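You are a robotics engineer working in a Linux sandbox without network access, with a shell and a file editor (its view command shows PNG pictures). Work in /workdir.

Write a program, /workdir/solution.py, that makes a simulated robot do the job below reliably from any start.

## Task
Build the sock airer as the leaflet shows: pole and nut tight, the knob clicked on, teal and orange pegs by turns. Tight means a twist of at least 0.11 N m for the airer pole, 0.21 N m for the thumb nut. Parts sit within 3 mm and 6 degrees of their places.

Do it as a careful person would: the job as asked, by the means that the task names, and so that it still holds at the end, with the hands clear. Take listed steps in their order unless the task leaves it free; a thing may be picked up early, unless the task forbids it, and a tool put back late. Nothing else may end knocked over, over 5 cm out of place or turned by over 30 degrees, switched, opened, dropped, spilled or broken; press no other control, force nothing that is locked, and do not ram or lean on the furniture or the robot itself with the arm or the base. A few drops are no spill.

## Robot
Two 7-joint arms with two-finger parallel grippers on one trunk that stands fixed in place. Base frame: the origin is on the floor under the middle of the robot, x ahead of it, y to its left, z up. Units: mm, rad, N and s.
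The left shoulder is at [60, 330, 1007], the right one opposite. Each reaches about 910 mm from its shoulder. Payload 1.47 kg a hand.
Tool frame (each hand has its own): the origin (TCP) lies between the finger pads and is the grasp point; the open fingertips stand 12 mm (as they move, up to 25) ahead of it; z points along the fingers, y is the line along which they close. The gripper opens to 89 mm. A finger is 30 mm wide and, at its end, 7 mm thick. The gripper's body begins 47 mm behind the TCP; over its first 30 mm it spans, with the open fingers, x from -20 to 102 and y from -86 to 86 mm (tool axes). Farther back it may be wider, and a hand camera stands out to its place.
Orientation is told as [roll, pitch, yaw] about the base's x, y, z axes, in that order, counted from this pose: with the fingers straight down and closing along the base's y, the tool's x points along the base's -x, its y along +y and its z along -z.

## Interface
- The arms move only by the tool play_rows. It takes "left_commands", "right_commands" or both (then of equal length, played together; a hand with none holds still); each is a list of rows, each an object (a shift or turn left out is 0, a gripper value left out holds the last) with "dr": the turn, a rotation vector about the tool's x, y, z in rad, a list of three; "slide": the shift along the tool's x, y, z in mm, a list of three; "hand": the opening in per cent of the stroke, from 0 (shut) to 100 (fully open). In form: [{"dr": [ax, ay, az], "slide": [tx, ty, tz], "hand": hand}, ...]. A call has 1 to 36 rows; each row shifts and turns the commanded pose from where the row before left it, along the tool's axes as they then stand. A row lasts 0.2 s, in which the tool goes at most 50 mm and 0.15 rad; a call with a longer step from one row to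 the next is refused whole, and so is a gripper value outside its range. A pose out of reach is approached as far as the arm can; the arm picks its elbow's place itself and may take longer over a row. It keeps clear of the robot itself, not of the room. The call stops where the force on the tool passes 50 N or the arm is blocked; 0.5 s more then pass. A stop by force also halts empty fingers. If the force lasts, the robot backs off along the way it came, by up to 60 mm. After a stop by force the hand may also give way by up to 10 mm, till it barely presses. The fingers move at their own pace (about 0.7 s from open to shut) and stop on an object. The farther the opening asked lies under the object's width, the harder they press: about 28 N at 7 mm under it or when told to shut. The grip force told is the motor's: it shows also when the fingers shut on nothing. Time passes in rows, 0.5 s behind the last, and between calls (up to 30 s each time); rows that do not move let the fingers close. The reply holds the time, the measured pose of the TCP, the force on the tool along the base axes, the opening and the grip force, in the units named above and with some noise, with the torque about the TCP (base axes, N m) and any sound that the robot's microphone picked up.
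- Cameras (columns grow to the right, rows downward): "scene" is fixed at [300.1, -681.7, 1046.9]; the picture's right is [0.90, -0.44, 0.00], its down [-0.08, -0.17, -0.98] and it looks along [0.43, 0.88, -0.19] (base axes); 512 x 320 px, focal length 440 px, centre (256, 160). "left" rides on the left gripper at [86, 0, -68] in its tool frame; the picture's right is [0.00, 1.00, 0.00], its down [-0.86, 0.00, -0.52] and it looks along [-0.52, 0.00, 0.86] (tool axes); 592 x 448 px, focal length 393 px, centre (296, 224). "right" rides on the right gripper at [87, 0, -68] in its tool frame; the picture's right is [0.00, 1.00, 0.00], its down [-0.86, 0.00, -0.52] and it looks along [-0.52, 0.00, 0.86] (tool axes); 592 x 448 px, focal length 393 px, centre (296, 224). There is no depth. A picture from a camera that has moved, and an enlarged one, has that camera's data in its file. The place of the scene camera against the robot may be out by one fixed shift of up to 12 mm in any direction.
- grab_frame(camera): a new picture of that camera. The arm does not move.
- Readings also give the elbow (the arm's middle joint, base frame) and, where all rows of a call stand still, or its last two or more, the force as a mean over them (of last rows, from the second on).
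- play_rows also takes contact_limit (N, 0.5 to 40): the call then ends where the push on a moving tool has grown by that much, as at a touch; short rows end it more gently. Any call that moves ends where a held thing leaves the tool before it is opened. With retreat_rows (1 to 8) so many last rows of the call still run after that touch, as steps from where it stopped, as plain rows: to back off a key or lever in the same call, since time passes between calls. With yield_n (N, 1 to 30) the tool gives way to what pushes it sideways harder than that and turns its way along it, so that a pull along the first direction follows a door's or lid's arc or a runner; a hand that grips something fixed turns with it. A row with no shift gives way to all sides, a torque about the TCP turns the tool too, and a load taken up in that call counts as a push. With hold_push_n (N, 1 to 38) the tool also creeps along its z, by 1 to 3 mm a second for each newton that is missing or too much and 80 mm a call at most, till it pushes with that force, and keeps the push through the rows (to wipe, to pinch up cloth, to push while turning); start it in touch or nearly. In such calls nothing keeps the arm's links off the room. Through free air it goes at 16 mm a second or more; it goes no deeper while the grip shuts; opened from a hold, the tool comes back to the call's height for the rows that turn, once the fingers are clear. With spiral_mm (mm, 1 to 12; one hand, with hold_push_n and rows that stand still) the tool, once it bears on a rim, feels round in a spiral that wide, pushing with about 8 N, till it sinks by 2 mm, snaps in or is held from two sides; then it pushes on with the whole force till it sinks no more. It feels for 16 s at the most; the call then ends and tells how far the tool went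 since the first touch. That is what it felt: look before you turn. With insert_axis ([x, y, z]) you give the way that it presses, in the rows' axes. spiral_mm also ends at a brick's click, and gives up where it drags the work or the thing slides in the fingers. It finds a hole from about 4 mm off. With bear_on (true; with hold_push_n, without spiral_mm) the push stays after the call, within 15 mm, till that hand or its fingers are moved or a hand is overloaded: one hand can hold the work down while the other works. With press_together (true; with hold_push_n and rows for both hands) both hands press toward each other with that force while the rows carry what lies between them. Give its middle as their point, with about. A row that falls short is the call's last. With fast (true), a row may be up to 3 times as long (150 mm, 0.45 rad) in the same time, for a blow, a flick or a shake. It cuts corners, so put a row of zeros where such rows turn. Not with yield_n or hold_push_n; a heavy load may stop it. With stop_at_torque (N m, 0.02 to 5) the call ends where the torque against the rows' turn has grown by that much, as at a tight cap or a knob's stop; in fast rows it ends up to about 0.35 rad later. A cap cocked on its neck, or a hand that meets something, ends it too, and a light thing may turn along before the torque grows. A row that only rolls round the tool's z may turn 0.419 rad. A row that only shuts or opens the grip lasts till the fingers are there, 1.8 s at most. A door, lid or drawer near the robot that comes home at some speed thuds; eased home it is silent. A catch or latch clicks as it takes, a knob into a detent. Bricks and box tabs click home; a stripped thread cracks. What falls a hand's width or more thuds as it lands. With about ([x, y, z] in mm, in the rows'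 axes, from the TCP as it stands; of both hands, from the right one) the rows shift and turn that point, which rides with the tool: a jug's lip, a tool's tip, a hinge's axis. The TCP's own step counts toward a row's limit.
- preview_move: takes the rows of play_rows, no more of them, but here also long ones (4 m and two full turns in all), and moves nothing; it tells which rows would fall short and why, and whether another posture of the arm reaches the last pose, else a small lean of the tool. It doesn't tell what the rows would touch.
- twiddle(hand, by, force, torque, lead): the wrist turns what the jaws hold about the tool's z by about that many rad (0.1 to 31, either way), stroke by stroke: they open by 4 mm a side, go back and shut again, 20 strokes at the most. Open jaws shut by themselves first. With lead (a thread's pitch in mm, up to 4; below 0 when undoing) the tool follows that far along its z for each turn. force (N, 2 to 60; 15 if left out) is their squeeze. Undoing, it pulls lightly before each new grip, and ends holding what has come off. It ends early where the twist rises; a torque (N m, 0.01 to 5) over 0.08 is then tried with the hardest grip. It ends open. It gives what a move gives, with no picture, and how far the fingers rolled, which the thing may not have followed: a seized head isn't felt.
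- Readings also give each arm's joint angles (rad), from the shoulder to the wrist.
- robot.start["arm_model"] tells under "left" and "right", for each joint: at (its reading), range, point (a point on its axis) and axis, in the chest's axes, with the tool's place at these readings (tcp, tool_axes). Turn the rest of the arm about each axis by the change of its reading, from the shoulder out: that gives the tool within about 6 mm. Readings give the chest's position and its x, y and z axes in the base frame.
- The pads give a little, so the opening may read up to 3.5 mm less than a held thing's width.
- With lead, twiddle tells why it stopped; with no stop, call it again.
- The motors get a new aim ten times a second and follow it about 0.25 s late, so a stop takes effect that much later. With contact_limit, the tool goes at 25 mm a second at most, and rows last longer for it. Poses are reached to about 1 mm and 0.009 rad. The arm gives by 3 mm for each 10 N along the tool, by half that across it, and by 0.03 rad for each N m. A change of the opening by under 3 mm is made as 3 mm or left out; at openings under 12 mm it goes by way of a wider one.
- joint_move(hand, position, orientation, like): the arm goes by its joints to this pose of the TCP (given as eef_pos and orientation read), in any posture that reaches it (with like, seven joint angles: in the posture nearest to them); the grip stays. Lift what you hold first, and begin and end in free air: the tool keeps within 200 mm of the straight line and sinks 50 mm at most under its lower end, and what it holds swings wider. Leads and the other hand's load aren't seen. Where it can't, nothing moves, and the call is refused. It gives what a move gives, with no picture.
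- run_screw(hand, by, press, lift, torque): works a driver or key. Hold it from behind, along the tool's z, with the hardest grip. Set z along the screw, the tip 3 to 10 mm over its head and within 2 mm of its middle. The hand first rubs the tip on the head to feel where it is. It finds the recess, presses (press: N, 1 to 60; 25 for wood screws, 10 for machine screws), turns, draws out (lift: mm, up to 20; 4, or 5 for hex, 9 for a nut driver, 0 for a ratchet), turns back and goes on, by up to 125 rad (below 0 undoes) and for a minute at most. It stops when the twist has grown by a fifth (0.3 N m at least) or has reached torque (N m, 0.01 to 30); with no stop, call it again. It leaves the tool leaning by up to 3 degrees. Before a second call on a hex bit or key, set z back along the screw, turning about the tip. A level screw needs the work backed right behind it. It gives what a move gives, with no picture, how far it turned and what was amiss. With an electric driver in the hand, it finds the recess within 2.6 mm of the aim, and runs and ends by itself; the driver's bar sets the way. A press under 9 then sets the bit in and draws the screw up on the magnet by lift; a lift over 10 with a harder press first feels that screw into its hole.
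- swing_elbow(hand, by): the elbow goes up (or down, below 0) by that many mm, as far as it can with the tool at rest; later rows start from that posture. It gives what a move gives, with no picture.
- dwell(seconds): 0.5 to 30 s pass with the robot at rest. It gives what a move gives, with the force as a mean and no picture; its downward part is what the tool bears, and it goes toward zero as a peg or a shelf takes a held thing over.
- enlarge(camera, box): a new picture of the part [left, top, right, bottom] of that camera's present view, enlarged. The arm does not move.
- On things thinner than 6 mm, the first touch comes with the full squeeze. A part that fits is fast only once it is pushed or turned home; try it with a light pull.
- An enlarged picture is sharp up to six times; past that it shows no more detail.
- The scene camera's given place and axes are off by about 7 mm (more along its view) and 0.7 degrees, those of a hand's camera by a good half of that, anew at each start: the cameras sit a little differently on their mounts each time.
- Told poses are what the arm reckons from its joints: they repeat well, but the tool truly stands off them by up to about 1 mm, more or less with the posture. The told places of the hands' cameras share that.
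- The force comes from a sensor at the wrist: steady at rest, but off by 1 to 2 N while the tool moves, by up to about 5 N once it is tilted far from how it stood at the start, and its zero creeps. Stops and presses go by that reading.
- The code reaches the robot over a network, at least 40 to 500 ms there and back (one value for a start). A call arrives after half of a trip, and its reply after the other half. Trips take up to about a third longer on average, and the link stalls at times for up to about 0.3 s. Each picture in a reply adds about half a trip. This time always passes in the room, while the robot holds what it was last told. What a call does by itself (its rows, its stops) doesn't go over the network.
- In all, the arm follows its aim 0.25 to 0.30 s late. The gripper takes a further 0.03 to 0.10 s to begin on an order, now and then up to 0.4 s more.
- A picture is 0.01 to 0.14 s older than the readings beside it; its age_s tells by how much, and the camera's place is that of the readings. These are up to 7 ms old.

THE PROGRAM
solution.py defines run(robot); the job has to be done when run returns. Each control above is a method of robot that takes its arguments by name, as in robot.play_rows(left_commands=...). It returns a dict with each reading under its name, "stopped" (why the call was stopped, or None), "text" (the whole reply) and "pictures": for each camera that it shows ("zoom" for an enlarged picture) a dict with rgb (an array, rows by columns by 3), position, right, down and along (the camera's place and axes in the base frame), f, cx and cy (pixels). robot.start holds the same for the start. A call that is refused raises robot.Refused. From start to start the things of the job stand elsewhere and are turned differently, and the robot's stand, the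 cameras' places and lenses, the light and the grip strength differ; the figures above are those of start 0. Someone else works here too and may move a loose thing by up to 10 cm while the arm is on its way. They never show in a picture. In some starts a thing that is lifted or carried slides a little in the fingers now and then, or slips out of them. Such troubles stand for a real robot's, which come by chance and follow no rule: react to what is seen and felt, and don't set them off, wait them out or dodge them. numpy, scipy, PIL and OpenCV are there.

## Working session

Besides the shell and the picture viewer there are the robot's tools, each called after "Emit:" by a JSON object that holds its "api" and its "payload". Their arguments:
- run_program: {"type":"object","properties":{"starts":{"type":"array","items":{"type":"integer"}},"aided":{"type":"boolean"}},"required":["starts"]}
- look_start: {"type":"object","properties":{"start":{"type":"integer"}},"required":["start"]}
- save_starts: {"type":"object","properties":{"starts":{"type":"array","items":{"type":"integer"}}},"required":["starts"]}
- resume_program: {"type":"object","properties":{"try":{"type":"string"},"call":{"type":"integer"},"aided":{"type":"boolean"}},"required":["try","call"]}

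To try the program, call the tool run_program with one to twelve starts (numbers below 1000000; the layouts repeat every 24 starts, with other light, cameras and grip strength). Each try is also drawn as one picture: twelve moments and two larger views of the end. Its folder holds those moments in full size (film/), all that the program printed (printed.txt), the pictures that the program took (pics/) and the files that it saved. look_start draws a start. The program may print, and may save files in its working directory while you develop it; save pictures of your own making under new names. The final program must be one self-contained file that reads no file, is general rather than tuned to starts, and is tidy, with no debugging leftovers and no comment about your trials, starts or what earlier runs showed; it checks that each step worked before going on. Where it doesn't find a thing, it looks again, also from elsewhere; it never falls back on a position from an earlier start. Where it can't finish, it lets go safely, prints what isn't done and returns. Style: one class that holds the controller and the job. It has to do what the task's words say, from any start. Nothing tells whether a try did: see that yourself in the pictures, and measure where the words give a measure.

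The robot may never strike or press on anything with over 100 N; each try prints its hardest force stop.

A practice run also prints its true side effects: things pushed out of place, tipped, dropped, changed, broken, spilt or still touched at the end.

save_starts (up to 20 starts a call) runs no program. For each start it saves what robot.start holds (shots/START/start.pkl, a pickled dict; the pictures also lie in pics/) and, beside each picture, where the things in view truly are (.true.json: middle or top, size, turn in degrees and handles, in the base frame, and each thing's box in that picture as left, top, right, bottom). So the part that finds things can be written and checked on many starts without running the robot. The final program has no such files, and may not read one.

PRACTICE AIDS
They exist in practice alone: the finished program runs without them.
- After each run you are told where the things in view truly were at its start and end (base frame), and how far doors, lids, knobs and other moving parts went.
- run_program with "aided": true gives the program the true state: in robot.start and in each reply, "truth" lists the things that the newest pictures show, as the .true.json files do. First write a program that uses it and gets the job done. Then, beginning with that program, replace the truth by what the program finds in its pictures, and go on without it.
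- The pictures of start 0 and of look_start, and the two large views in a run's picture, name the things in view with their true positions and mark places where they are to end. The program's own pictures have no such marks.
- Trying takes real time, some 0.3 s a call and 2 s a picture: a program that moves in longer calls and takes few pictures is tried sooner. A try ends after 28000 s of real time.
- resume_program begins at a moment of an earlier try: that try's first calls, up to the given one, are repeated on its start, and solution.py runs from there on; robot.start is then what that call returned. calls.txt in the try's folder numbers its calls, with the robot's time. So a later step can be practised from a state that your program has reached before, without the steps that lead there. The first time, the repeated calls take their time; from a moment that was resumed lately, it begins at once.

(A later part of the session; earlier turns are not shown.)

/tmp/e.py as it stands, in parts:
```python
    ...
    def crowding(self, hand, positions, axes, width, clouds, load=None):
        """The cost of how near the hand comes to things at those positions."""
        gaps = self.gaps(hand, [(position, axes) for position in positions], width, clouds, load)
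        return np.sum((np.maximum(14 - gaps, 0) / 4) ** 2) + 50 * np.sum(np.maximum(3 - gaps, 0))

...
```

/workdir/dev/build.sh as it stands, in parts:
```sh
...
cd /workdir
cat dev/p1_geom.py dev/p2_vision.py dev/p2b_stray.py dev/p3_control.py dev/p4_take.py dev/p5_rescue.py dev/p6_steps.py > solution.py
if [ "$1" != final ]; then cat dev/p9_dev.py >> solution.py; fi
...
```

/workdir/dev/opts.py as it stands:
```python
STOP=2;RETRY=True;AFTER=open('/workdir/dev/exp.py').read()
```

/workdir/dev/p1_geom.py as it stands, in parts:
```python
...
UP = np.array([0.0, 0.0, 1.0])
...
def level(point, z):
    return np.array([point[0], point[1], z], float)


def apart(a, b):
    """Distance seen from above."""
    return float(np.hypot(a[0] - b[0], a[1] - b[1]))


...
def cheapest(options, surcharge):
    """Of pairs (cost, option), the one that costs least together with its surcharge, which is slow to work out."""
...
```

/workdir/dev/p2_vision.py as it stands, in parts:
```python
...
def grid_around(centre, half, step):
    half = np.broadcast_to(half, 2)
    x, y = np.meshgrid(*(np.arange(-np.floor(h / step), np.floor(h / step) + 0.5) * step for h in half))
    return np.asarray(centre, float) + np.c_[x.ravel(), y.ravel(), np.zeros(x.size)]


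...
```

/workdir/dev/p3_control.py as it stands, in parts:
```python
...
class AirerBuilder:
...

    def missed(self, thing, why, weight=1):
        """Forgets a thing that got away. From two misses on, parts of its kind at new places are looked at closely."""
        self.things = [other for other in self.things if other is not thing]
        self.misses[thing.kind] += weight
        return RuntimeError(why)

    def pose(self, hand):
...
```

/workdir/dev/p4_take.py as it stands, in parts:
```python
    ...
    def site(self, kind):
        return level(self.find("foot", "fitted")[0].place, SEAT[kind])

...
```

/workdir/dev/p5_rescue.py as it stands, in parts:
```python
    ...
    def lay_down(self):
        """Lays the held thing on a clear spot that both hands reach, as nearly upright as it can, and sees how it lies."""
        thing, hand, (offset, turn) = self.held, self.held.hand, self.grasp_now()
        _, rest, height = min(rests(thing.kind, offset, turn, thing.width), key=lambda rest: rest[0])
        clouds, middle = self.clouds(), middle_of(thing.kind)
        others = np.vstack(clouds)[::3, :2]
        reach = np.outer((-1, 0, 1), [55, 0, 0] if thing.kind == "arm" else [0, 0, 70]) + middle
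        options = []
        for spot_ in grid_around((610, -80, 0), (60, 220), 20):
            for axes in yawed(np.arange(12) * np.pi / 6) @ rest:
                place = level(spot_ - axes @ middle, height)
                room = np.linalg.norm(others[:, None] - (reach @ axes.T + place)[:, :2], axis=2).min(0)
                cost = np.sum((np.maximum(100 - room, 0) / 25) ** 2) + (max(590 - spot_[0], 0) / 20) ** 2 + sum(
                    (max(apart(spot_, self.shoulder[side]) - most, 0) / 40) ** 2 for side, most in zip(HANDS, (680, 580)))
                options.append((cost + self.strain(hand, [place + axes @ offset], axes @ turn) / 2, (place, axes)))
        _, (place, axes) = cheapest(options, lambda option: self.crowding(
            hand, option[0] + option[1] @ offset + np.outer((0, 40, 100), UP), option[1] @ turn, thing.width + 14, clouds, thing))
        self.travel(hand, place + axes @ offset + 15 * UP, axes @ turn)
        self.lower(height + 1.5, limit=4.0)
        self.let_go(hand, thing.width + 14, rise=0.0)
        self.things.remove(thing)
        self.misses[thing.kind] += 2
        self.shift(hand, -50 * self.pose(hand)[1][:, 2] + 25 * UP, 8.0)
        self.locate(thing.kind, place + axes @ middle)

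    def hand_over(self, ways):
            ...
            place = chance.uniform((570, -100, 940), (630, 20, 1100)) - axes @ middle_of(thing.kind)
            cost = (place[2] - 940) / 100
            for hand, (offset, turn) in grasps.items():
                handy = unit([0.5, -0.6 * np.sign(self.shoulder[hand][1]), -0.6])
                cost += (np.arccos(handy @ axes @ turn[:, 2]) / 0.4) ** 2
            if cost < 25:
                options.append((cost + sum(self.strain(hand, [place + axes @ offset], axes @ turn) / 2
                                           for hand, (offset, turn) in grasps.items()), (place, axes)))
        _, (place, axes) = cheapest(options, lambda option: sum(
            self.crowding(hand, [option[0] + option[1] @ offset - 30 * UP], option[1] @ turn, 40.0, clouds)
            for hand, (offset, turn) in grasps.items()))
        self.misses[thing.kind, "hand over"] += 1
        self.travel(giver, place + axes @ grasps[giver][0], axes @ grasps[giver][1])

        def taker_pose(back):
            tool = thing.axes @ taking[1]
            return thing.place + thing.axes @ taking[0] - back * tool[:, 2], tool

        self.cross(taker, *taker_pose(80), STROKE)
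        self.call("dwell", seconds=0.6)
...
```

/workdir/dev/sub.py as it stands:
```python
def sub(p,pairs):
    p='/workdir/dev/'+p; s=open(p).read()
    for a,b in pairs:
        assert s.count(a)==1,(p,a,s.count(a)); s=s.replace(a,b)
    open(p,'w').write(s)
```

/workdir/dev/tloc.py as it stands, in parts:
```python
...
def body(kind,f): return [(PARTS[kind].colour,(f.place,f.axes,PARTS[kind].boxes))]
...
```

```bash
cd /workdir && cat dev/p6_steps.py dev/p9_dev.py dev/lg.sh dev/sub.py
```

```text
    # ------------------------------------------------------------ the leaflet's steps

    def get_ready(self):
        for hand in HANDS:
            self.unwind(hand)
        self.survey()
        for hand in reversed(HANDS):
            if not self.mount[hand].any():
                self.calibrate(hand)
        self.survey()
        self.supports = supports_under(self.things)

    def choose_site(self):
        """A place for the foot that both hands reach well, with room for the airer's arms."""
        foot = self.loose("foot")[0]
        small = [thing for thing in self.things if thing.kind in ("hub", "nut", "knob")]
        fixed = np.vstack([cloud_of(t) for t in self.things if t is not foot and all(t is not s for s in small)]
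                          + [support.cloud for support in self.supports])

        def cost(site):
            room = np.min(np.linalg.norm((fixed - site)[:, :2], axis=1))
            left, right = (apart(site, self.shoulder[hand]) for hand in HANDS)
            return (max(140 - room, 0) / 25) ** 2 + 100 * (room < 88) + 3 * len(self.in_the_way(site)) + (
                max(left - 570, 0) / 25) ** 2 + (max(right - 760, 0) / 30) ** 2 + (
                max(590 - site[0], 0) / 10) ** 2 + apart(site, foot.place) / 200

        return min(grid_around((620, 190, TABLE), (50, 110), 10), key=cost)

    def in_the_way(self, site):
        room = {"hub": 130, "nut": 185, "knob": 185}
        return [t for t in self.things if t.state != "fitted" and apart(t.place, site) < room.get(t.kind, 0)]

    def place_foot(self):
        """Moves the foot to the site, having first moved aside the small parts that lie there."""
        self.put_back()
        site = self.choose_site()
        for thing in self.in_the_way(site):
            others = np.vstack(self.clouds(thing))[:, :2]
            aside = min((place for place in grid_around((610, 0, TABLE), (80, 140), 10) if apart(place, site) > 200),
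                        key=lambda place: apart(place, thing.place) + 8 * max(
                            75 - np.linalg.norm(others - place[:2], axis=1).min(), 0))
            self.pick_up([thing], self.ways(thing.kind, aside), aside)
            if thing.ready:
                self.set_down(aside)
            else:
                self.lay_down()
        self.fetch("foot", site)
        self.set_down(site, "fitted")

    def fit_pole(self):
        if not self.find("pole", "fitted"):
            stud = TABLE + PARTS["foot"].height
            pole, hand = self.fetch("pole", self.site("pole"))
            yaw = self.hover(self.site("pole"), stud, 105.0)
            self.sight_airer(hand, "foot")
            self.insert(self.site("pole") + THREAD["pole"] * UP, yaw, stud, 3.5)
            self.let_go(hand, 36.0, "fitted", 75.0)
            pole.place, pole.axes = self.site("pole") + THREAD["pole"] * UP, UPRIGHT
        self.screw("pole", POLE_TIP - 14, [0.06] * 4)
        self.tighten_pole()

    def screw(self, kind, height, torques):
        """Grips a part that sits on its thread from above, and turns it until it holds one of the torques."""
        hand, thing = "left", self.find(kind, "fitted")[0]
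        axes = attitude(self.radial(hand, thing.place))
        self.travel(hand, level(thing.place, POLE_TIP + 50) - 30 * axes[:, 0], axes, PARTS[kind].width + 30)
        self.call("dwell", seconds=0.6)
        self.settle(hand, level(self.sight_airer(hand, kind).place, POLE_TIP + 36), axes)
        if not self.shift(hand, (height - self.pose(hand)[0][2]) * UP, 4.0, contact_limit=5.0):
            raise RuntimeError(f"the fingers met something at the {kind}")
        for torque in torques:
            reply = self.call("twiddle", hand=hand, by=25.0, force=60.0, torque=torque, lead=PITCH)
            self.aim[hand] = self.pose(hand)[1]
            if "rose to the torque" in reply["text"]:
                break
        else:
            raise RuntimeError(f"the {kind} doesn't come tight")
        self.let_go(hand, PARTS[kind].width + 20, rise=50.0)
        thing.place = self.site(kind)

    def tighten_pole(self):
        """Swings the hand round the pole's thick part, where the pads hold more twist, and tries that it stands firm."""
        hand, position = "left", level(self.site("pole"), 845.0)
        axes = attitude(self.radial(hand, position), 1.15)

        def turn(angle, pace, **options):
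            self.grip(hand, 0.0)
            here = self.pose(hand)[0]
            turns = yawed(-np.arange(pace, angle, pace))
            went = self.follow(hand, [(here, turned @ self.aim[hand]) for turned in turns], **options)
            self.grip(hand, 36.0)
            return went

        self.travel(hand, position - 65 * axes[:, 2], axes, 45.0)
        for _ in range(3):
            self.settle(hand, position, axes)
            turn(0.46, 0.03)
            self.settle(hand, position, axes)
            firm = not turn(0.15, 0.01, stop_at_torque=0.15)
            if firm:
                break
        self.shift(hand, -65 * self.pose(hand)[1][:, 2])
        if not firm:
            raise RuntimeError("the pole doesn't come tight")

    def thread_on(self, kind, target="pole", slack=2.5):
        """Slips a part with a bore over the pole, lining it up by the fitted part that is named as target."""
        if self.find(kind, "fitted"):
            return
        goal = self.site(kind) + THREAD.get(kind, 0.0) * UP
        thing, hand = self.fetch(kind, goal, POLE_TIP - goal[2] + 8)
        yaws = self.radial("left", goal) + np.pi / 6 + np.arange(6) * np.pi / 3 if kind == "hub" else None
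        yaw = self.hover(goal, POLE_TIP, PARTS[kind].radius + (32 if target == "disc" else 20), yaws)
        goal = level(self.sight_airer(hand, target).place, goal[2])
        self.insert(goal, yaw, POLE_TIP, slack)
        self.let_go(hand, thing.width + 10, "fitted", POLE_TIP - goal[2] + 20)
        thing.place, thing.axes = goal, yawed(yaw)

    def fit_arm(self):
        """Puts an arm into the free socket that keeps the loose hub best balanced."""
        thing, hand = self.fetch("arm", self.site("arm"))
        hub, top = self.find("hub", "fitted")[0], SEAT["hub"] + HUB_HEIGHT
        before = bearing(hub.axes[:, 0])
        taken = [bearing(arm.axes[:, 0]) for arm in self.find("arm", "fitted")]
        sockets = [yaw for yaw in before + np.arange(6) * np.pi / 3 if all(abs(wrap(yaw - other)) > 0.5 for other in taken)]
        imbalance = sum(map(toward, taken), 0.1 * unit(thing.place - hub.place))
        yaw = min(sockets, key=lambda yaw: toward(yaw) @ imbalance)
        self.hover(self.site("arm") + SOCKET_RADIUS * toward(yaw), top, 27.0, [yaw])
        turned = wrap(bearing(self.sight_airer(hand, "hub").axes[:, 0]) - before)
        for arm in self.find("arm", "fitted"):
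            arm.axes = yawed(turned) @ arm.axes
            arm.place = self.site("arm") + SOCKET_RADIUS * arm.axes[:, 0]
        goal = self.site("arm") + SOCKET_RADIUS * toward(yaw + turned)
        self.insert(goal, yaw + turned, top, 3.0)
        self.let_go(hand, 20.0, "fitted", 50.0)
        thing.place, thing.axes = goal, yawed(yaw + turned)

    def fit_arms(self):
        while len(self.find("arm", "fitted")) < 6:
            self.fit_arm()
            if len(self.find("arm", "fitted")) == 6:
                self.inspect()

    def fit_nut(self):
        self.thread_on("nut", "disc", 3.5)
        height = SEAT["nut"] + THREAD["nut"] + 3 + tip_ahead(PARTS["nut"].width)
        self.screw("nut", height, [0.29] * 5 + [0.26])
        self.inspect()

    def fit_knob(self):
        """Sets the knob on the pole's tip and presses it with shut fingers until it is heard to click."""
        self.clicked &= bool(self.find("knob", "fitted"))
        self.thread_on("knob", "nut", 5.0)
        hand, top = "left", self.site("knob") + (PARTS["knob"].height + tip_ahead(0.0)) * UP
        axes = attitude(self.radial(hand, top))
        self.travel(hand, top + 20 * UP, axes, 0.0)
        self.settle(hand, top + 10 * UP, axes)
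        touched = not self.shift(hand, -16 * UP, 1.5, contact_limit=4.0)
        for force in (20.0, 30.0, 38.0) if touched else ():
            self.follow(hand, [(self.pose(hand)[0], self.aim[hand])], still=12, hold_push_n=force)
            if self.clicked:
                break
        self.shift(hand, 50 * UP)
        if not (touched and self.clicked):
            raise RuntimeError("the knob doesn't click on")

    def fit_peg(self):
        """Puts a peg into the next free eye round the airer, of the other colour than the one before it."""
        arms = sorted(self.find("arm", "fitted"), key=lambda arm: bearing(arm.axes[:, 0]))
        fitted = [next((kind for kind in PEGS for peg in self.find(kind, "fitted") if apart(peg.place, eye_of(arm)) < 30), None)
                  for arm in arms]
        index = min((k for k in range(6) if fitted[k] is None), key=lambda k: fitted[k - 1] is None)
        arm, kind = arms[index], PEGS[fitted[index - 1] == PEGS[0]]
        top = SEAT[kind] + PEG_SHANK
        thing, hand = self.fetch(kind, level(eye_of(arm), SEAT[kind]), PEG_SHANK + 10)
        yaw = self.hover(level(eye_of(arm), SEAT[kind]), top, 45.0)
        goal = level(eye_of(self.sight_airer(hand, "arm", arm)), SEAT[kind])
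        self.insert(goal, yaw, top, 3.0)
        self.let_go(hand, thing.width + 10, "fitted", 40.0)
        thing.place, thing.axes = goal, UPRIGHT

    def fit_pegs(self):
        while any(self.wanted(kind) for kind in PEGS) or self.held is not None:
            self.fit_peg()
            if not any(self.wanted(kind) for kind in PEGS):
                self.inspect()

    # ------------------------------------------------------------ checking and recovering

    def inspect(self):
        """Looks down on the airer to see where it stands, how it is turned and which arms and pegs it has."""
        hand = "right" if self.held is not None and self.held.hand == "left" else "left"
        for height, roll in ((1190, 0.0), (1190, 0.4), (1230, -0.4)):
            axes = attitude(self.radial(hand, self.site("foot")) + roll, LOOK_DOWN)
            eye = level(self.site("foot"), height)
            self.travel(hand, eye - axes @ self.camera[hand].position, axes, STROKE)
            view = self.look(hand)
            hits = spot(view, "foot", self.site("foot"), 160, least=0.35)
            moved = hits[0][1] - self.site("foot") if hits else None
            if hits and np.linalg.norm(moved) > 3.5:
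                for thing in self.things:
                    thing.place = thing.place + moved * (thing.state == "fitted")
            if hits and np.linalg.norm(moved) < 30:
                break
        else:
            raise RuntimeError("the airer can't be made out")
        if self.find("hub", "fitted"):
            self.things = [t for t in self.things if t.state != "fitted" or t.kind not in PEGS + ("arm",)]
            for yaw in arm_yaws(view, self.site("arm"), -1.0 if self.find("disc", "fitted") else 0.4):
                arm = new_thing("arm", self.site("arm") + SOCKET_RADIUS * toward(yaw), yawed(yaw), "fitted")
                self.find("hub", "fitted")[0].axes = arm.axes
                self.things += [arm] + [new_thing(kind, level(eye_of(arm), SEAT[kind]), UPRIGHT, "fitted") for kind in PEGS
                                        if spot(view, kind, level(eye_of(arm), SEAT[kind]), 6, least=0.3)]

    def draw_clear(self):
        """Lifts both hands straight out of whatever they are at, and parks them."""
        for hand in sorted(HANDS, key=lambda hand: self.pose(hand)[0][2]):
            self.aim[hand] = self.pose(hand)[1]
            if self.pose(hand)[0][2] < 1040:
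                if self.held is None or self.held.hand != hand:
                    self.grip(hand, self.width(hand) + 10)
                self.shift(hand, (1050 - self.pose(hand)[0][2]) * UP, 10.0)
            self.park(hand)

    def recover(self):
        self.draw_clear()
        if self.find("foot", "fitted"):
            self.inspect()
        if self.held is None:
            self.survey()

    def attempt(self, name, step):
        """Tries a step until it works, for as long as the tries get further. Tells whether it was done."""
        failures, progress = 0, None
        while failures < 4:
            try:
                if progress is not None:
                    self.recover()
                step()
                return True
            except (RuntimeError, self.robot.Refused) as setback:
                print(f"Setback while trying to {name}: {setback}.")
                fitted = sum(thing.state == "fitted" for thing in self.things)
                failures = 1 if progress is None or fitted > progress else failures + 1
                progress = max(fitted, progress or 0)
        return False

    def clear_hands(self):
        self.draw_clear()
        self.put_back()
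        self.draw_clear()

    def steps(self):
        return [("find the parts", self.get_ready), ("place the foot", self.place_foot), ("screw on the pole", self.fit_pole),
                ("fit the bush", lambda: self.thread_on("bush")), ("fit the hub", lambda: self.thread_on("hub")),
                ("fit the arms", self.fit_arms), ("fit the disc", lambda: self.thread_on("disc")),
                ("screw on the nut", self.fit_nut), ("click on the knob", self.fit_knob), ("fit the pegs", self.fit_pegs)]

    def build(self):
        steps = self.steps()
        while steps and self.attempt(*steps[0]):
            steps.pop(0)
        self.attempt("clear the hands", self.clear_hands)
        print("Not done: " + ", ".join(name for name, _ in steps) + "." if steps else "The sock airer is built.")


def run(robot):
    AirerBuilder(robot).build()


# ======== DEV ONLY
import sys, pickle, glob, time, traceback, os
from PIL import Image
np.set_printoptions(precision=2, suppress=True, linewidth=170)
exec(open('/workdir/dev/opts.py').read())
LOG = open('log.txt', 'w')
_print = print
def log(*a): _print(*a, file=LOG, flush=True)
def print(*a): _print(*a); log('PRINT', *a)
_fit, _fit_mount = fit, fit_mount
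DEV = None
def fit(view, kind, place, axes, *a, **k):
    f = _fit(view, kind, place, axes, *a, **k)
    log(f'   FIT #{DEV.n} {kind} sup={f.support:.2f} at {f.place} d={f.place-place} turn={rotvec(f.axes@axes.T)*1000} z={f.axes[:2,2]*1000}')
    im = np.clip(255*(np.clip(view.image,0,255)/255)**.8, 0, 255).astype(np.uint8).copy()
    if hasattr(f, 'outline'):
        for p, c in zip(project(view, f.outline[:, :3]@f.axes.T+f.place), f.edges.clear):
            if np.abs(p).max() < 5000: cv2.circle(im, (int(p[0]*16-8), int(p[1]*16-8)), 20, (0,255,0) if c else (255,0,255), -1, cv2.LINE_AA, 4)
    cv2.putText(im, f'#{DEV.n} {kind} {f.support:.2f}', (5, 20), 0, .7, (255, 255, 0), 2)
    Image.fromarray(im).save(f'fit_{DEV.n:04d}_{kind.split()[-1]}.jpg', quality=85)
    return f
def fit_mount(*a):
    r = _fit_mount(*a); log('   MOUNT', r[0][:3], r[0][3:]*1000, r[1]); return r
class Dev(AirerBuilder):
    def call(self, control, **k):
        self.n += 1; t0 = time.time()
        try:
            return super().call(control, **k)
        finally:
            o = self.readings
            h = k.get('hand') or ('left' if 'left_commands' in k else 'right' if 'right_commands' in k else None)
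            if h:
                rows = k.get(h+'_commands', [])
                extra = [l for l in o['text'].split('\n') if not l.startswith(('time_s', 'left_', 'right_', 'chest', 'left joints', 'right joints', 'truth'))]
                opt = {a: b for a, b in k.items() if a in ('contact_limit', 'hold_push_n', 'spiral_mm', 'by', 'torque')}
                log(f"#{self.n} t={o['time_s']} r{time.time()-t0:.1f} {control[:5]}{len(rows)} {h[0]} p={o[h+'_eef_pos']} F={o[h+'_contact_force']} T={o[h+'_torque']} w={o[h+'_grip_width']} q=[{' '.join('%.1f'%v for v in o[h+'_joint angles'])}]",
                    f"held={self.held.place}" if self.held is not None else '', opt or '', ' '.join(extra)[:260])
    drop_in = None
    def follow(self, hand, poses, still=0, opening=None, **options):
        if self.held is None or self.drop_in is None: return super().follow(hand, poses, still, opening, **options)
        if len(poses) <= self.drop_in:
            self.drop_in -= len(poses); return super().follow(hand, poses, still, opening, **options)
        k, self.drop_in = self.drop_in, None
        position, aim, rows = self.pose(hand)[0], self.aim[hand], []
        for p, a in poses[:k+3]:
            rows.append({"slide": (aim.T @ (p - position)).tolist(), "dr": rotvec(aim.T @ a).tolist()}); position, aim = p, a
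        rows[k]['hand'] = min(100., 100*(self.width(hand)+9)/STROKE); self.aim[hand] = aim
        log('DROP', self.held.kind, 'at', poses[k][0])
        for i in range(0, len(rows), 36): self.call('play_rows', **{hand+'_commands': rows[i:i+36]})
        self.call('dwell', seconds=.5); self.grip(hand, 0.)
        raise RuntimeError('dropped, but still held')
    def take_stock(self, hits):
        r = super().take_stock(hits)
        log('   STOCK', r, [(t.kind, *t.place[:2].round().astype(int).tolist()) for t in self.things if t.state == 'loose'])
        return r
    def take(self, hand, thing, lean):
        log('   TAKE', hand, thing.kind, thing.place, lean); super().take(hand, thing, lean)
    def checkpoint(self, i):
        self.call('dwell', seconds=.5)
        state = {k: v for k, v in self.__dict__.items() if k not in ('robot', 'readings', 'call')}
        pickle.dump((i, state), open(f"ck_{self.readings['time_s']:.1f}_{self.readings['left_eef_pos'][0]:.1f}_{self.readings['right_eef_pos'][1]:.1f}.pkl", 'wb'))
        log(f'CHECK step {i} call {self.n}')
    def fit_arm(self):
        super().fit_arm(); self.checkpoint(self.step)
    def fit_peg(self):
        super().fit_peg(); self.checkpoint(self.step)
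    def inspect(self):
        super().inspect(); log('   INSPECT', self.site('foot'), [(t.kind, round(np.degrees(bearing(t.place-self.site('foot'))))) for t in self.things if t.state == 'fitted' and t.kind in PEGS+('arm',)])
    def recover(self):
        log('RECOVER', traceback.format_exc()[-300:] if sys.exc_info()[0] else ''); super().recover()
def run(robot):
    global DEV
    s = robot.start; first = 0
    if s['time_s'] > 0:
        def off(f):
            t, x, y = map(float, os.path.basename(f)[3:-4].split('_'))
            return abs(t-s['time_s'])*.2+abs(x-s['left_eef_pos'][0])+abs(y-s['right_eef_pos'][1])-1e-4*int(f.split('/')[-2][:3])
        f = min(glob.glob('/workdir/runs/*/ck_*.pkl'), key=off); print(f, off(f))
        DEV = Dev.__new__(Dev); first, state = pickle.load(open(f, 'rb'))
        DEV.__dict__.update(state); DEV.robot = robot; DEV.readings = dict(s)
        for t in DEV.things:
            if t.state == 'fitted' and abs(t.place[2]-SEAT[t.kind]) < 1.5: t.place = level(t.place, SEAT[t.kind])
    else:
        DEV = Dev(robot); DEV.n = 0
    t0 = time.time()
    try:
        for i, (name, step) in enumerate(DEV.steps()):
            if i < first: continue
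            if i >= STOP: break
            log('STEP', name); DEV.step = i
            if not RETRY: step()
            elif not DEV.attempt(name, step):
                print('FAILED', name); break
            DEV.checkpoint(i+1)
        if STOP > 20: DEV.attempt('clear', DEV.put_back)
        if AFTER: exec(AFTER, {**globals(), "d": DEV})
    except Exception:
        log(traceback.format_exc()); print(traceback.format_exc()[-700:])
    print('real', round(time.time()-t0), 'cpu', round(time.process_time()))
#!/bin/bash
# usage: lg.sh run [from-pattern] : compact log
sed -n "/${2:-.}/,\$p" /workdir/runs/$1*/log.txt | sed -E "${T:-s/ T=\[[^]]*\]//;} ${Q:-s/ q=\[[^]]*\]//;}"' s/: the force on the tool changed.*//; s/ t=[0-9.]+ r[0-9.]+//; s/\{.contact_limit.: ([0-9.]+)\}/L\1/; s/stopped in row/stop/; s/ \((left|right) hand\)//; s/  +/ /g' | cut -c1-${W:-200}
def sub(p,pairs):
    p='/workdir/dev/'+p; s=open(p).read()
    for a,b in pairs:
        assert s.count(a)==1,(p,a,s.count(a)); s=s.replace(a,b)
    open(p,'w').write(s)
```

```bash
cd /workdir && cat dev/lib.py dev/tloc.py /tmp/rl.sh; ls runs | tail -30; ls runs/031_*/ | head -40; sed -n 1,66p dev/exp.py
```

```text
import os,pickle,json,sys
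from PIL import Image
for f in ('p1_geom.py','p2_vision.py','p2b_stray.py'):
    exec(compile(open('/workdir/dev/'+f).read(),f,'exec'))
def load(f):
    j=json.load(open(f[:-4]+'.json'));p={k:(np.array(v) if isinstance(v,list) else v) for k,v in j.items()}
    p['rgb']=np.array(Image.open(f).convert('RGB'));return p
MOUNT4={'right':np.array([-2.16,-1.8,-1.8,-.00172,.00374,-.00042]),'left':np.array([3.5,2.4,14.7,-.00367,.00309,.00052])}
def overlay(view,founds,scale=1,gain=1.):
    im=np.clip(255*(np.clip(view.image,0,255)/255)**(1/gain),0,255).astype(np.uint8).copy()
    if scale!=1: im=cv2.resize(im,None,fx=scale,fy=scale,interpolation=cv2.INTER_CUBIC)
    for f in founds:
        if not hasattr(f,'outline'): continue
        uv=project(view,f.outline[:,:3]@f.axes.T+f.place)*scale
        for p,c in zip(uv,f.edges.clear):
            if np.abs(p).max()<5000: cv2.circle(im,(int(p[0]*16-8),int(p[1]*16-8)),20,(0,255,0) if c else (255,0,255),-1,cv2.LINE_AA,4)
    return im
def mont(ims,n,out):
    h=max(i.shape[0] for i in ims);w=max(i.shape[1] for i in ims)
    M=np.zeros((h*((len(ims)+n-1)//n),w*n,3),np.uint8)
    for k,i in enumerate(ims): M[k//n*h:k//n*h+i.shape[0],k%n*w:k%n*w+i.shape[1]]=i
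    Image.fromarray(M).save(out)
def plane_grid(v,O,U,W,u0,u1,w0,w1,res,step,gain=1.):
    u=np.arange(u0,u1,res);w=np.arange(w1,w0,-res)
    P=np.asarray(O,float)+u[None,:,None]*U+w[:,None,None]*W
    im=np.clip(255*(np.clip(sample(v.image,project(v,P)),0,255)/255)**(1/gain),0,255).astype(np.uint8).copy();g=im.copy()
    for a in np.arange(np.ceil(u0/step)*step,u1,step):
        x=int(round((a-u0)/res));cv2.line(g,(x,0),(x,len(w)),(255,255,0),1);cv2.putText(im,'%d'%a,(x+1,10),0,.33,(255,0,0));cv2.putText(g,'%d'%a,(x+1,10),0,.33,(255,0,0))
    for a in np.arange(np.ceil(w0/step)*step,w1,step):
        y=int(round((w1-a)/res));cv2.line(g,(0,y),(len(u),y),(255,255,0),1);cv2.putText(im,'%d'%a,(0,y-1),0,.33,(255,0,0));cv2.putText(g,'%d'%a,(0,y-1),0,.33,(255,0,0))
    return cv2.addWeighted(im,.7,g,.3,0)
np.set_printoptions(precision=3,suppress=True,linewidth=150)
import glob,re
def replay(run):
    """(call, kind, view, place before, place after, support, hand) for each logged fit"""
    d=glob.glob(f'/workdir/runs/{run}*')[0]
    mount=pickle.load(open(sorted(glob.glob(d+'/ck_*.pkl'),key=lambda f:float(os.path.basename(f).split('_')[1]))[-1],'rb'))[1]['mount']
    zooms=sorted(glob.glob(d+'/pics/*_zoom.png'),key=lambda f:int(os.path.basename(f).split('_')[0]))
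    fits=[];hand=None
    for l in open(d+'/log.txt'):
        m=re.match(r'#\d+ t=\S+ r\S+ \S+ (l|r) ',l)
        if m: hand={'l':'left','r':'right'}[m[1]]
        m=re.search(r'FIT #(\d+) (.*) sup=(\S+) at \[(.*?)\] d=\[(.*?)\]',l)
        if m and not(fits and fits[-1][0]==int(m[1])):
            at,dd=(np.array(m[k].split(),float) for k in (4,5)); fits.append((int(m[1]),m[2],at-dd,at,float(m[3]),hand))
    for (n,kind,p0,p1,sup,hand),f in zip(fits[::-1],zooms[::-1]):
        yield n,kind,(lambda f=f,hand=hand:make_view(load(f),mount[hand])),p0,p1,sup,hand
exec(open('/workdir/dev/lib.py').read())
exec(compile(open('/workdir/dev/p2b_stray.py').read(),'p2b','exec'))
import time
CAM=np.array([[0,-.856,-.517],[1,0,0],[0,-.517,.856]])
def prep(f):
    c=pickle.load(open(f,'rb'))
    for v in c['far']+c['near']:
        v.image=v.image.astype(np.float32); ax=v.axes@CAM.T
        v.fingers=(v.position-ax@[86,0,-68],ax,gripper_boxes(STROKE)[:8])
    known=[(PARTS[t.kind].colour,(t.place,t.axes,PARTS[t.kind].boxes)) for t in c['things']]
    known+=[('wood',(t.place,t.axes,PARTS[t.kind].boxes[:3])) for t in c['things'] if t.kind in PEGS]
    ck=pickle.load(open(min(glob.glob(os.path.dirname(f)+'/ck_*'),key=lambda f:float(os.path.basename(f).split('_')[1])),'rb'))[1]
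    arms=[t for t in ck['things'] if t.kind=='arm']
    O=np.mean([a.place for a in arms],0); X=unit(np.mean([a.axes[:,0] for a in arms],0))
    known.append(('wood',(O,yawed(bearing(X)),np.array([[(13,21),(-124,124),(0,18)],[(70.5,78.5),(-124,124),(0,18)]]))))
    for ks,bx in ((PEGS,[(-60,60),(-36,36),(-4,32)]),(('bush','disc','pole'),[(-94,94),(-35,35),(-8,0)])):
        P=np.array([t.place for t in ck['things'] if t.kind in ks]); X=np.linalg.svd(P-P.mean(0))[2][0]
        known.append(('wood',(P.mean(0),yawed(bearing(X)),np.array([bx],float))))
    return c,known
def body(kind,f): return [(PARTS[kind].colour,(f.place,f.axes,PARTS[kind].boxes))]
def draw(v,kind,place,axes):
    o=outline_of(kind,axes.T@(v.position-place),True); im=v.image.astype(np.uint8).copy()
    for p in project(v,o[:,:3]@axes.T+place):
        if np.abs(p).max()<5000: cv2.circle(im,(int(p[0]*16-8),int(p[1]*16-8)),22,(0,255,0),-1,cv2.LINE_AA,4)
    return im
ims=[]
for run in sys.argv[1:]:
    old=[]
    for f in sorted(glob.glob(f'/workdir/runs/031_start{run}/case_*.pkl')):
        c,known=prep(f); kind=c['kind']; known+=old; t0=time.time()
        seeds=np.vstack([grid_around((700,100,z),(250,600),5) for z in range(745,800,7)])
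        ps=seek(c['far'],kind,seeds,known); s,mid,a=ps[0]; s2=max([p[0] for p in ps if apart(p[1],mid)>50],default=-9); t1=time.time()
        tr=c['truth']
        line=f"{run}/{f[-5]} {kind:10s} far {s:.2f} mid={mid.round()} tilt={np.degrees(np.arccos(a[2,2])):.0f} truth={tr and (tr['centre'],tr['tilt'])} t={t1-t0:.0f}"
        views=c['near'] or c['far']
        if c['near']:
            known=[(None if len(b[2])==1 else s,b) for s,b in known]
            seeds=np.vstack([grid_around(mid+z*UP,30,3) for z in range(-15,16,3)])
            ps=seek(views,kind,seeds,known); s,_,a=ps[0]; line+=f' near {s:.2f} tilt={np.degrees(np.arccos(a[2,2])):.0f}'
        g=fit_tumbled(views,kind,ps,known); sh=PARTS[kind].shell@g.axes.T+g.place
        bc=g.place+g.axes@(np.array([50.5,0,15]) if kind=='arm' else UP*PARTS[kind].height/2)
        print(line,f'fit {g.support:.2f}/{g.count} c={bc.round()} tilt={np.degrees(np.arccos(g.axes[2,2])):.0f} low={sh[:,2].min():.1f} t={time.time()-t1:.0f}',flush=True)
        old+=body(kind,g)
        v=c['near'][1] if c['near'] else min(views,key=lambda v:np.linalg.norm(project(v,bc)-v.centre))
        im=draw(v,kind,g.place,g.axes)
        if not c['near']: im=cv2.resize(cv2.getRectSubPix(im,(222,168),tuple(project(v,bc).clip(0,600))),(592,448),interpolation=cv2.INTER_CUBIC)
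        im=cv2.resize(im,(370,280),interpolation=cv2.INTER_AREA); cv2.putText(im,f'{run}/{f[-5]} {g.support:.2f}',(3,14),0,.5,(255,255,0),1); ims.append(im)
mont(ims,6,f'/tmp/loc{sys.argv[1]}.png')
cd /workdir; export OMP_NUM_THREADS=1; (python3 dev/tloc.py 41 42 43 44 > /tmp/o1 2>&1 & python3 dev/tloc.py 45 46 48 53 > /tmp/o2 2>&1; wait); cat /tmp/o1 /tmp/o2 | sed -E 's/\. / /g; s/ +/ /g; s/truth=//; s/\.\]/]/g'
024_start4
025_start4
026_start4
027_start24
027_start25
027_start26
027_start27
028_start28
028_start29
028_start30
028_start31
028_start32
028_start33
028_start34
028_start35
028_start36
028_start37
028_start38
028_start39
029_start28
030_start28
031_start40
031_start41
031_start42
031_start43
031_start44
031_start45
031_start46
031_start48
031_start53
runs/031_start40/:
calls.txt
ck_148.4_542.1_-171.4.pkl
ck_182.4_610.0_-499.8.pkl
film
film.png
fit_0014_hub.jpg
fit_0017_hub.jpg
fit_0020_hub.jpg
fit_0024_hub.jpg
fit_0027_hub.jpg
fit_0031_hub.jpg
fit_0034_hub.jpg
fit_0037_hub.jpg
fit_0041_hub.jpg
fit_0044_hub.jpg
fit_0057_foot.jpg
fit_0070_pole.jpg
fit_0078_pole.jpg
fit_0079_foot.jpg
fit_0089_pole.jpg
fit_0112_bush.jpg
fit_0120_bush.jpg
fit_0121_pole.jpg
fit_0133_hub.jpg
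log.txt
pics
printed.txt
solution.py

runs/031_start41/:
calls.txt
case_0.pkl
case_1.pkl
case_2.pkl
case_3.pkl
case_4.pkl
ck_129.0_540.3_-171.0.pkl
ck_158.3_591.0_-499.8.pkl
ck_454.9_587.1_-500.4.pkl
rng=np.random.default_rng(int(d.robot.start['right_eef_pos'][0]*10))
VP=[("left", (620, 130, 1150), -0.3, LOOK_DOWN), ("left", (640, 380, 1160), 0.0, LOOK_DOWN),("right", (650, -50, 1160), 0.2, 0.6), ("right", (690, -170, 1090), 0.3, 0.9),
    ("right", (660, -200, 1120), 0.0, LOOK_DOWN), ("right", (560, -40, 1100), 0.5, 0.8),("left", (700, 480, 1090), 0.1, LOOK_DOWN), ("left", (700, 220, 1140), -0.2, 0.8)]
NAME={'arm':'airer arm','teal peg':'dolly peg','orange peg':'dolly peg','pole':'airer pole','bush':'bearing bush','hub':'airer hub','disc':'clamp disc','nut':'thumb nut','knob':'top knob'}
last={}
oc=d.robot
def keep(v):
    v=SimpleNamespace(**v.__dict__); v.image=v.image.round().astype(np.uint8); v.maps={}; return v
cases=[0]
def photo(lost):
    d.draw_clear()
    if d.find('hub','fitted'): d.inspect()
    far=[];truth={}
    for i in (0,1,6,7,2,3,4,5):
        hand,eye,heading,lean=VP[i]
        axes=attitude(heading,lean); d.travel(hand,eye-axes@d.camera[hand].position,axes,STROKE)
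        far.append(keep(d.look(hand)))
        for x in d.readings['truth']: truth[x['name'],tuple(x['centre'])]=x
    known=[t for t in d.things if t.state in('loose','fitted')]
    c=[x for x in truth.values() if x['name']==NAME[lost.kind] and all(np.linalg.norm(cloud_of(t)-x['centre'],axis=1).min()>11 or t.kind!=lost.kind and 'peg' not in t.kind for t in known) and all(np.linalg.norm(np.array(x['centre'])-o)>6 for o in old)]
    near=[]
    if c:
        x=min(c,key=lambda x:apart(x['centre'],lost.place)); c=np.array(x['centre']); old.append(c)
        hand='left' if c[1]>20 else 'right'; r=d.radial(hand,c)
        for tilt,to in ((0,0),(.55,0),(.6,1.5),(.6,-1.5)):
            way=rot(-tilt*toward(r+to+np.pi/2))@-UP; axes=rot(swing(-UP,way))@attitude(r,LOOK_DOWN)
            pos=c-270*way-axes@d.camera[hand].position
            while d.gaps(hand,[(within_reach(d.shoulder[hand],pos,axes),axes)],STROKE,d.clouds()).min()<25: pos=pos-15*way
            d.travel(hand,pos,axes,STROKE); near.append(keep(d.look(hand,c,110. if lost.kind=='pole' else 85.)))
    else: x=None
    log('CASE',cases[0],lost.kind,lost.place,x and (x['centre'],x['yaw'],x['tilt']))
    pickle.dump(dict(kind=lost.kind,slip=lost.place,truth=x,far=far,near=near,things=known,supports=d.supports,old=old[:-1] if x else old),open(f'case_{cases[0]}.pkl','wb')); cases[0]+=1
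    d.things=[t for t in d.things if t is not lost]
old=[]
def drop(kind,job):
    d.drop_in=int(rng.integers(4,36))
    try: job()
    except RuntimeError as e:
        log('EXC',e)
        lost=[t for t in d.things if t.state=='lost']
        if lost: photo(lost[0])
        else: d.draw_clear()
    d.drop_in=None
mode=int(rng.integers(3)); log('MODE',mode); d.step=5
def quick_pole():
    d.screw=d.tighten_pole=lambda *a:None
    try: d.fit_pole()
    finally: del d.screw,d.tighten_pole
    d.find('pole','fitted')[0].place=d.site('pole')+3.5*UP
if mode==0:
    drop('pole',quick_pole)
    if not d.find('pole','fitted'): d.things.append(new_thing('pole',d.site('pole'),UPRIGHT,'fitted'))
    for k in ('bush','hub','disc','nut','knob'):
        drop(k,lambda:(d.fetch(k,d.site(k)),d.hover(d.site(k),POLE_TIP,40.),d.travel(d.held.hand,*d.parking(d.held.hand))))
else:
    d.fit_pole(); d.thread_on('bush'); d.thread_on('hub')
    for i in range(6):
        if i in ((1,4,5) if mode==1 else (5,)): drop('arm',d.fit_arm)
        else: d.fit_arm()
    if mode==2:
        for k in PEGS*2:
            arm=d.find('arm','fitted')[int(rng.integers(5))]; g=level(eye_of(arm),SEAT[k])
            drop(k,lambda:(d.fetch(k,g,67),d.hover(g,909.,45.),d.travel(d.held.hand,*d.parking(d.held.hand))))
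    else:
        for k in ('disc','nut','knob'):
            drop(k,lambda:(d.fetch(k,d.site(k)),d.hover(d.site(k),POLE_TIP,40.),d.travel(d.held.hand,*d.parking(d.held.hand))))
```

```bash
cd /workdir && cp -r dev bak5 && cat > /tmp/e1.py <<'EOF'
exec(open('/workdir/dev/sub.py').read())
sub('p3_control.py',[('''    def missed(self, thing, why, weight=1):
        """Forgets a thing that got away. From two misses on, parts of its kind at new places are looked at closely."""
        self.things = [other for other in self.things if other is not thing]
        self.misses[thing.kind] += weight
        return RuntimeError(why)
''','''    def forget(self, thing, misses):
        """From two misses on, parts of a kind that turn up at new places are looked at closely: they may lie anyhow."""
        self.things = [other for other in self.things if other is not thing]
        self.misses[thing.kind] += misses

    def missed(self, thing, why, misses=1):
        self.forget(thing, misses)
        return RuntimeError(why)
''')])
sub('p5_rescue.py',[('''        self.things.remove(thing)
        self.misses[thing.kind] += 2
''','''        self.forget(thing, 2)
'''),
('''        for spot_ in grid_around((610, -80, 0), (60, 220), 20):''','''        for site in grid_around((610, -80, 0), (60, 220), 20):'''),
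('level(spot_ - axes @ middle, height)','level(site - axes @ middle, height)'),
('(max(590 - spot_[0], 0) / 20)','(max(590 - site[0], 0) / 20)'),
('apart(spot_, self.shoulder[side])','apart(site, self.shoulder[side])'),
('''        _, (place, axes) = cheapest(options, lambda option: self.crowding(
            hand, option[0] + option[1] @ offset + np.outer((0, 40, 100), UP), option[1] @ turn, thing.width + 14, clouds, thing))
''','''        _, best = cheapest(options, lambda option: self.crowding(
            hand, option[0] + option[1] @ offset + np.outer((0, 40, 100), UP), option[1] @ turn, thing.width + 14, clouds, thing))
        if best is None:
            raise RuntimeError(f"there is no room to lay the {thing.kind} down")
        place, axes = best
'''),
('''        _, (place, axes) = cheapest(options, lambda option: sum(
            self.crowding(hand, [option[0] + option[1] @ offset - 30 * UP], option[1] @ turn, 40.0, clouds)
            for hand, (offset, turn) in grasps.items()))
''','''        _, meeting = cheapest(options, lambda option: sum(
            self.crowding(hand, [option[0] + option[1] @ offset - 30 * UP], option[1] @ turn, 40.0, clouds)
            for hand, (offset, turn) in grasps.items()))
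        if meeting is None:
            return False
        place, axes = meeting
'''),
])
s=open('/workdir/dev/tloc.py').read()
s=s.replace("        old+=body(kind,g)\n","        old+=body(kind,g); pickle.dump((kind,g.place,g.axes,g.support),open(f[:-4]+'.loc','wb'))\n")
open('/workdir/dev/tloc.py','w').write(s)
EOF
python3 /tmp/e1.py && time bash /tmp/rl.sh | cut -c1-150
```

```text
41/0 arm far 0.95 mid=[574 559 768] tilt=4 ([575.0, 558.0, 762.0], 0) t=3 near 1.78 tilt=6 fit 0.96/553 c=[575 557 761] tilt=1 low=746.1 t=3
41/1 orange peg far 2.65 mid=[ 619 -130 754] tilt=81 ([613.0, -103.0, 747.0], 87) t=2 near 3.08 tilt=85 fit 0.91/626 c=[ 613 -102 747] tilt=87 low=739
41/2 teal peg far 1.13 mid=[ 659 -124 815] tilt=69 ([660.0, -114.0, 800.0], 21) t=2 near 1.97 tilt=28 fit 0.95/488 c=[ 660 -113 800] tilt=21 low=764.0
41/3 orange peg far 0.57 mid=[ 685 -138 801] tilt=64 ([682.0, -140.0, 782.0], 0) t=2 near 1.20 tilt=62 fit 0.97/420 c=[ 682 -139 781] tilt=1 low=743.9
41/4 teal peg far 1.53 mid=[ 625 -176 750] tilt=88 ([598.0, -186.0, 747.0], 87) t=2 near 2.77 tilt=87 fit 0.90/579 c=[ 598 -186 747] tilt=87 low=739.2
42/0 arm far 2.16 mid=[620 330 757] tilt=169 ([619.0, 329.0, 747.0], 10) t=2 near 2.33 tilt=11 fit 0.97/439 c=[620 329 747] tilt=10 low=739.9 t=3
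42/1 arm far 2.09 mid=[776 434 754] tilt=79 ([776.0, 428.0, 751.0], 90) t=2 near 2.28 tilt=72 fit 0.98/464 c=[777 428 751] tilt=89 low=740.3 t=2
42/2 arm far 1.17 mid=[555 453 770] tilt=8 ([556.0, 451.0, 780.0], 180) t=2 near 1.70 tilt=176 fit 0.97/554 c=[556 451 780] tilt=180 low=765.0 t=2
42/3 disc far 8.30 mid=[801 33 752] tilt=17 ([800.0, 34.0, 753.0], 0) t=2 near 5.47 tilt=6 fit 0.98/514 c=[800 34 753] tilt=180 low=748.2 t=4
42/4 nut far 2.12 mid=[533 121 749] tilt=29 None t=2 fit 0.71/311 c=[533 122 748] tilt=176 low=739.8 t=3
42/5 knob far 0.72 mid=[ 621 -230 754] tilt=161 None t=2 fit 0.86/95 c=[ 621 -230 755] tilt=146 low=739.5 t=2
43/0 pole far 1.74 mid=[581 87 767] tilt=83 None t=2 fit 0.75/540 c=[544 100 763] tilt=107 low=733.1 t=6
43/1 bush far 2.37 mid=[565 72 744] tilt=2 ([886.0, -74.0, 745.0], 180) t=2 near 0.00 tilt=24 fit 0.00/0 c=[550 63 757] tilt=24 low=746.5 t=1
43/2 hub far 1.94 mid=[525 282 765] tilt=20 ([523.0, 282.0, 752.0], 0) t=2 near 2.70 tilt=153 fit 0.98/1114 c=[524 282 752] tilt=0 low=739.4 t=3
43/3 disc far 7.88 mid=[771 -14 750] tilt=15 ([771.0, -14.0, 750.0], 169) t=2 near 5.25 tilt=171 fit 0.89/644 c=[770 -14 750] tilt=10 low=740.4 t=5
43/4 nut far 2.67 mid=[725 -44 747] tilt=169 None t=2 fit 0.57/804 c=[725 -43 746] tilt=175 low=737.8 t=5
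43/5 knob far 2.51 mid=[511 -68 754] tilt=132 None t=2 fit 0.71/252 c=[511 -68 752] tilt=86 low=740.5 t=4
44/0 arm far 1.44 mid=[645 421 769] tilt=23 ([645.0, 422.0, 762.0], 0) t=3 near 1.72 tilt=18 fit 0.98/518 c=[646 421 763] tilt=1 low=747.5 t=3
44/1 arm far 1.92 mid=[824 448 753] tilt=59 ([817.0, 449.0, 748.0], 90) t=2 near 2.66 tilt=87 fit 0.93/470 c=[818 448 748] tilt=86 low=739.1 t=2
44/2 arm far 1.56 mid=[712 372 772] tilt=15 ([710.0, 372.0, 765.0], 14) t=2 near 1.56 tilt=18 fit 0.96/508 c=[710 371 765] tilt=14 low=739.9 t=2
44/3 disc far 8.36 mid=[704 92 749] tilt=0 ([704.0, 93.0, 745.0], 0) t=2 near 5.37 tilt=4 fit 0.96/482 c=[704 92 746] tilt=179 low=740.5 t=4
44/4 nut far 0.73 mid=[832 409 754] tilt=120 None t=2 fit 0.31/346 c=[834 408 755] tilt=118 low=738.9 t=2
44/5 knob far 2.53 mid=[ 560 -134 755] tilt=169 None t=2 fit 0.73/301 c=[ 560 -134 753] tilt=85 low=740.9 t=3
45/0 arm far 1.69 mid=[635 368 759] tilt=170 ([636.0, 366.0, 747.0], 10) t=3 near 1.63 tilt=14 fit 0.99/517 c=[636 367 747] tilt=10 low=739.7 t=3
45/1 arm far 1.63 mid=[755 450 768] tilt=89 ([760.0, 447.0, 770.0], 90) t=2 near 2.21 tilt=83 fit 0.97/518 c=[760 447 770] tilt=89 low=759.6 t=2
45/2 arm far 0.97 mid=[700 468 765] tilt=167 ([699.0, 466.0, 780.0], 180) t=3 near 1.12 tilt=167 fit 0.97/556 c=[700 467 780] tilt=180 low=765.1 t=3
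45/3 disc far 5.54 mid=[643 101 747] tilt=176 ([642.0, 101.0, 745.0], 0) t=2 near 4.87 tilt=177 fit 0.91/577 c=[642 101 745] tilt=1 low=740.0 t=4
45/4 nut far 0.08 mid=[ 649 -192 750] tilt=16 None t=2 fit 0.00/0 c=[ 649 -192 749] tilt=16 low=740.0 t=1
45/5 knob far 2.00 mid=[541 75 757] tilt=62 None t=2 fit 0.77/212 c=[540 76 752] tilt=95 low=739.7 t=3
46/0 arm far 3.46 mid=[698 304 749] tilt=94 ([692.0, 306.0, 748.0], 90) t=2 near 3.12 tilt=92 fit 0.96/570 c=[693 307 749] tilt=89 low=740.7 t=3
46/1 orange peg far 2.21 mid=[601 110 748] tilt=86 ([631.0, 111.0, 747.0], 87) t=2 near 2.71 tilt=86 fit 0.84/526 c=[632 111 746] tilt=84 low=736.8 t=
46/2 teal peg far 3.35 mid=[675 34 750] tilt=84 ([678.0, 5.0, 747.0], 87) t=2 near 3.04 tilt=86 fit 0.85/609 c=[679 4 746] tilt=84 low=737.6 t=4
46/3 orange peg far 2.21 mid=[564 66 748] tilt=89 ([577.0, 40.0, 747.0], 87) t=2 near 2.57 tilt=86 fit 0.86/555 c=[578 41 747] tilt=85 low=738.9 t=4
46/4 teal peg far 1.32 mid=[ 644 -150 803] tilt=64 ([643.0, -149.0, 782.0], 0) t=2 near 1.78 tilt=101 fit 0.99/418 c=[ 643 -149 781] tilt=1 low=744.2 
48/0 pole far 0.20 mid=[790 -60 754] tilt=85 None t=2 fit 0.11/960 c=[782 -35 753] tilt=95 low=740.1 t=7
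48/1 hub far 3.42 mid=[ 563 -143 755] tilt=8 ([565.0, -140.0, 752.0], 0) t=2 near 3.01 tilt=21 fit 0.99/1121 c=[ 564 -140 752] tilt=0 low=740.3 t=5
48/2 disc far 5.92 mid=[784 8 753] tilt=156 ([780.0, 7.0, 753.0], 0) t=2 near 3.84 tilt=3 fit 0.98/490 c=[780 7 753] tilt=180 low=747.8 t=4
48/3 nut far 2.32 mid=[ 693 -104 754] tilt=88 None t=2 fit 0.66/597 c=[ 691 -103 754] tilt=90 low=738.9 t=5
48/4 knob far 0.00 mid=[584 174 774] tilt=108 None t=2 fit 0.00/223 c=[584 177 759] tilt=171 low=743.9 t=2
53/0 arm far 0.95 mid=[629 484 773] tilt=3 ([630.0, 482.0, 762.0], 0) t=2 near 1.94 tilt=7 fit 0.99/481 c=[630 482 762] tilt=0 low=747.0 t=2
53/1 arm far 1.77 mid=[678 394 751] tilt=177 ([678.0, 392.0, 755.0], 180) t=2 near 2.24 tilt=173 fit 0.98/561 c=[678 393 755] tilt=180 low=739.7 t=3
53/2 arm far 1.81 mid=[741 534 751] tilt=101 ([737.0, 539.0, 753.0], 90) t=3 near 2.92 tilt=86 fit 0.95/484 c=[737 539 753] tilt=89 low=744.6 t=2
53/3 disc far 8.16 mid=[774 0 753] tilt=17 ([775.0, 1.0, 753.0], 0) t=2 near 5.39 tilt=5 fit 0.92/638 c=[774 1 753] tilt=0 low=747.6 t=4
53/4 nut far 4.67 mid=[600 -17 750] tilt=154 None t=2 fit 0.82/448 c=[600 -17 746] tilt=0 low=739.2 t=5
53/5 knob far 0.00 mid=[924 527 768] tilt=25 None t=2 fit 0.19/260 c=[586 203 783] tilt=66 low=769.3 t=1
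real	2m2.724s
user	3m49.145s
sys	0m11.986s
```

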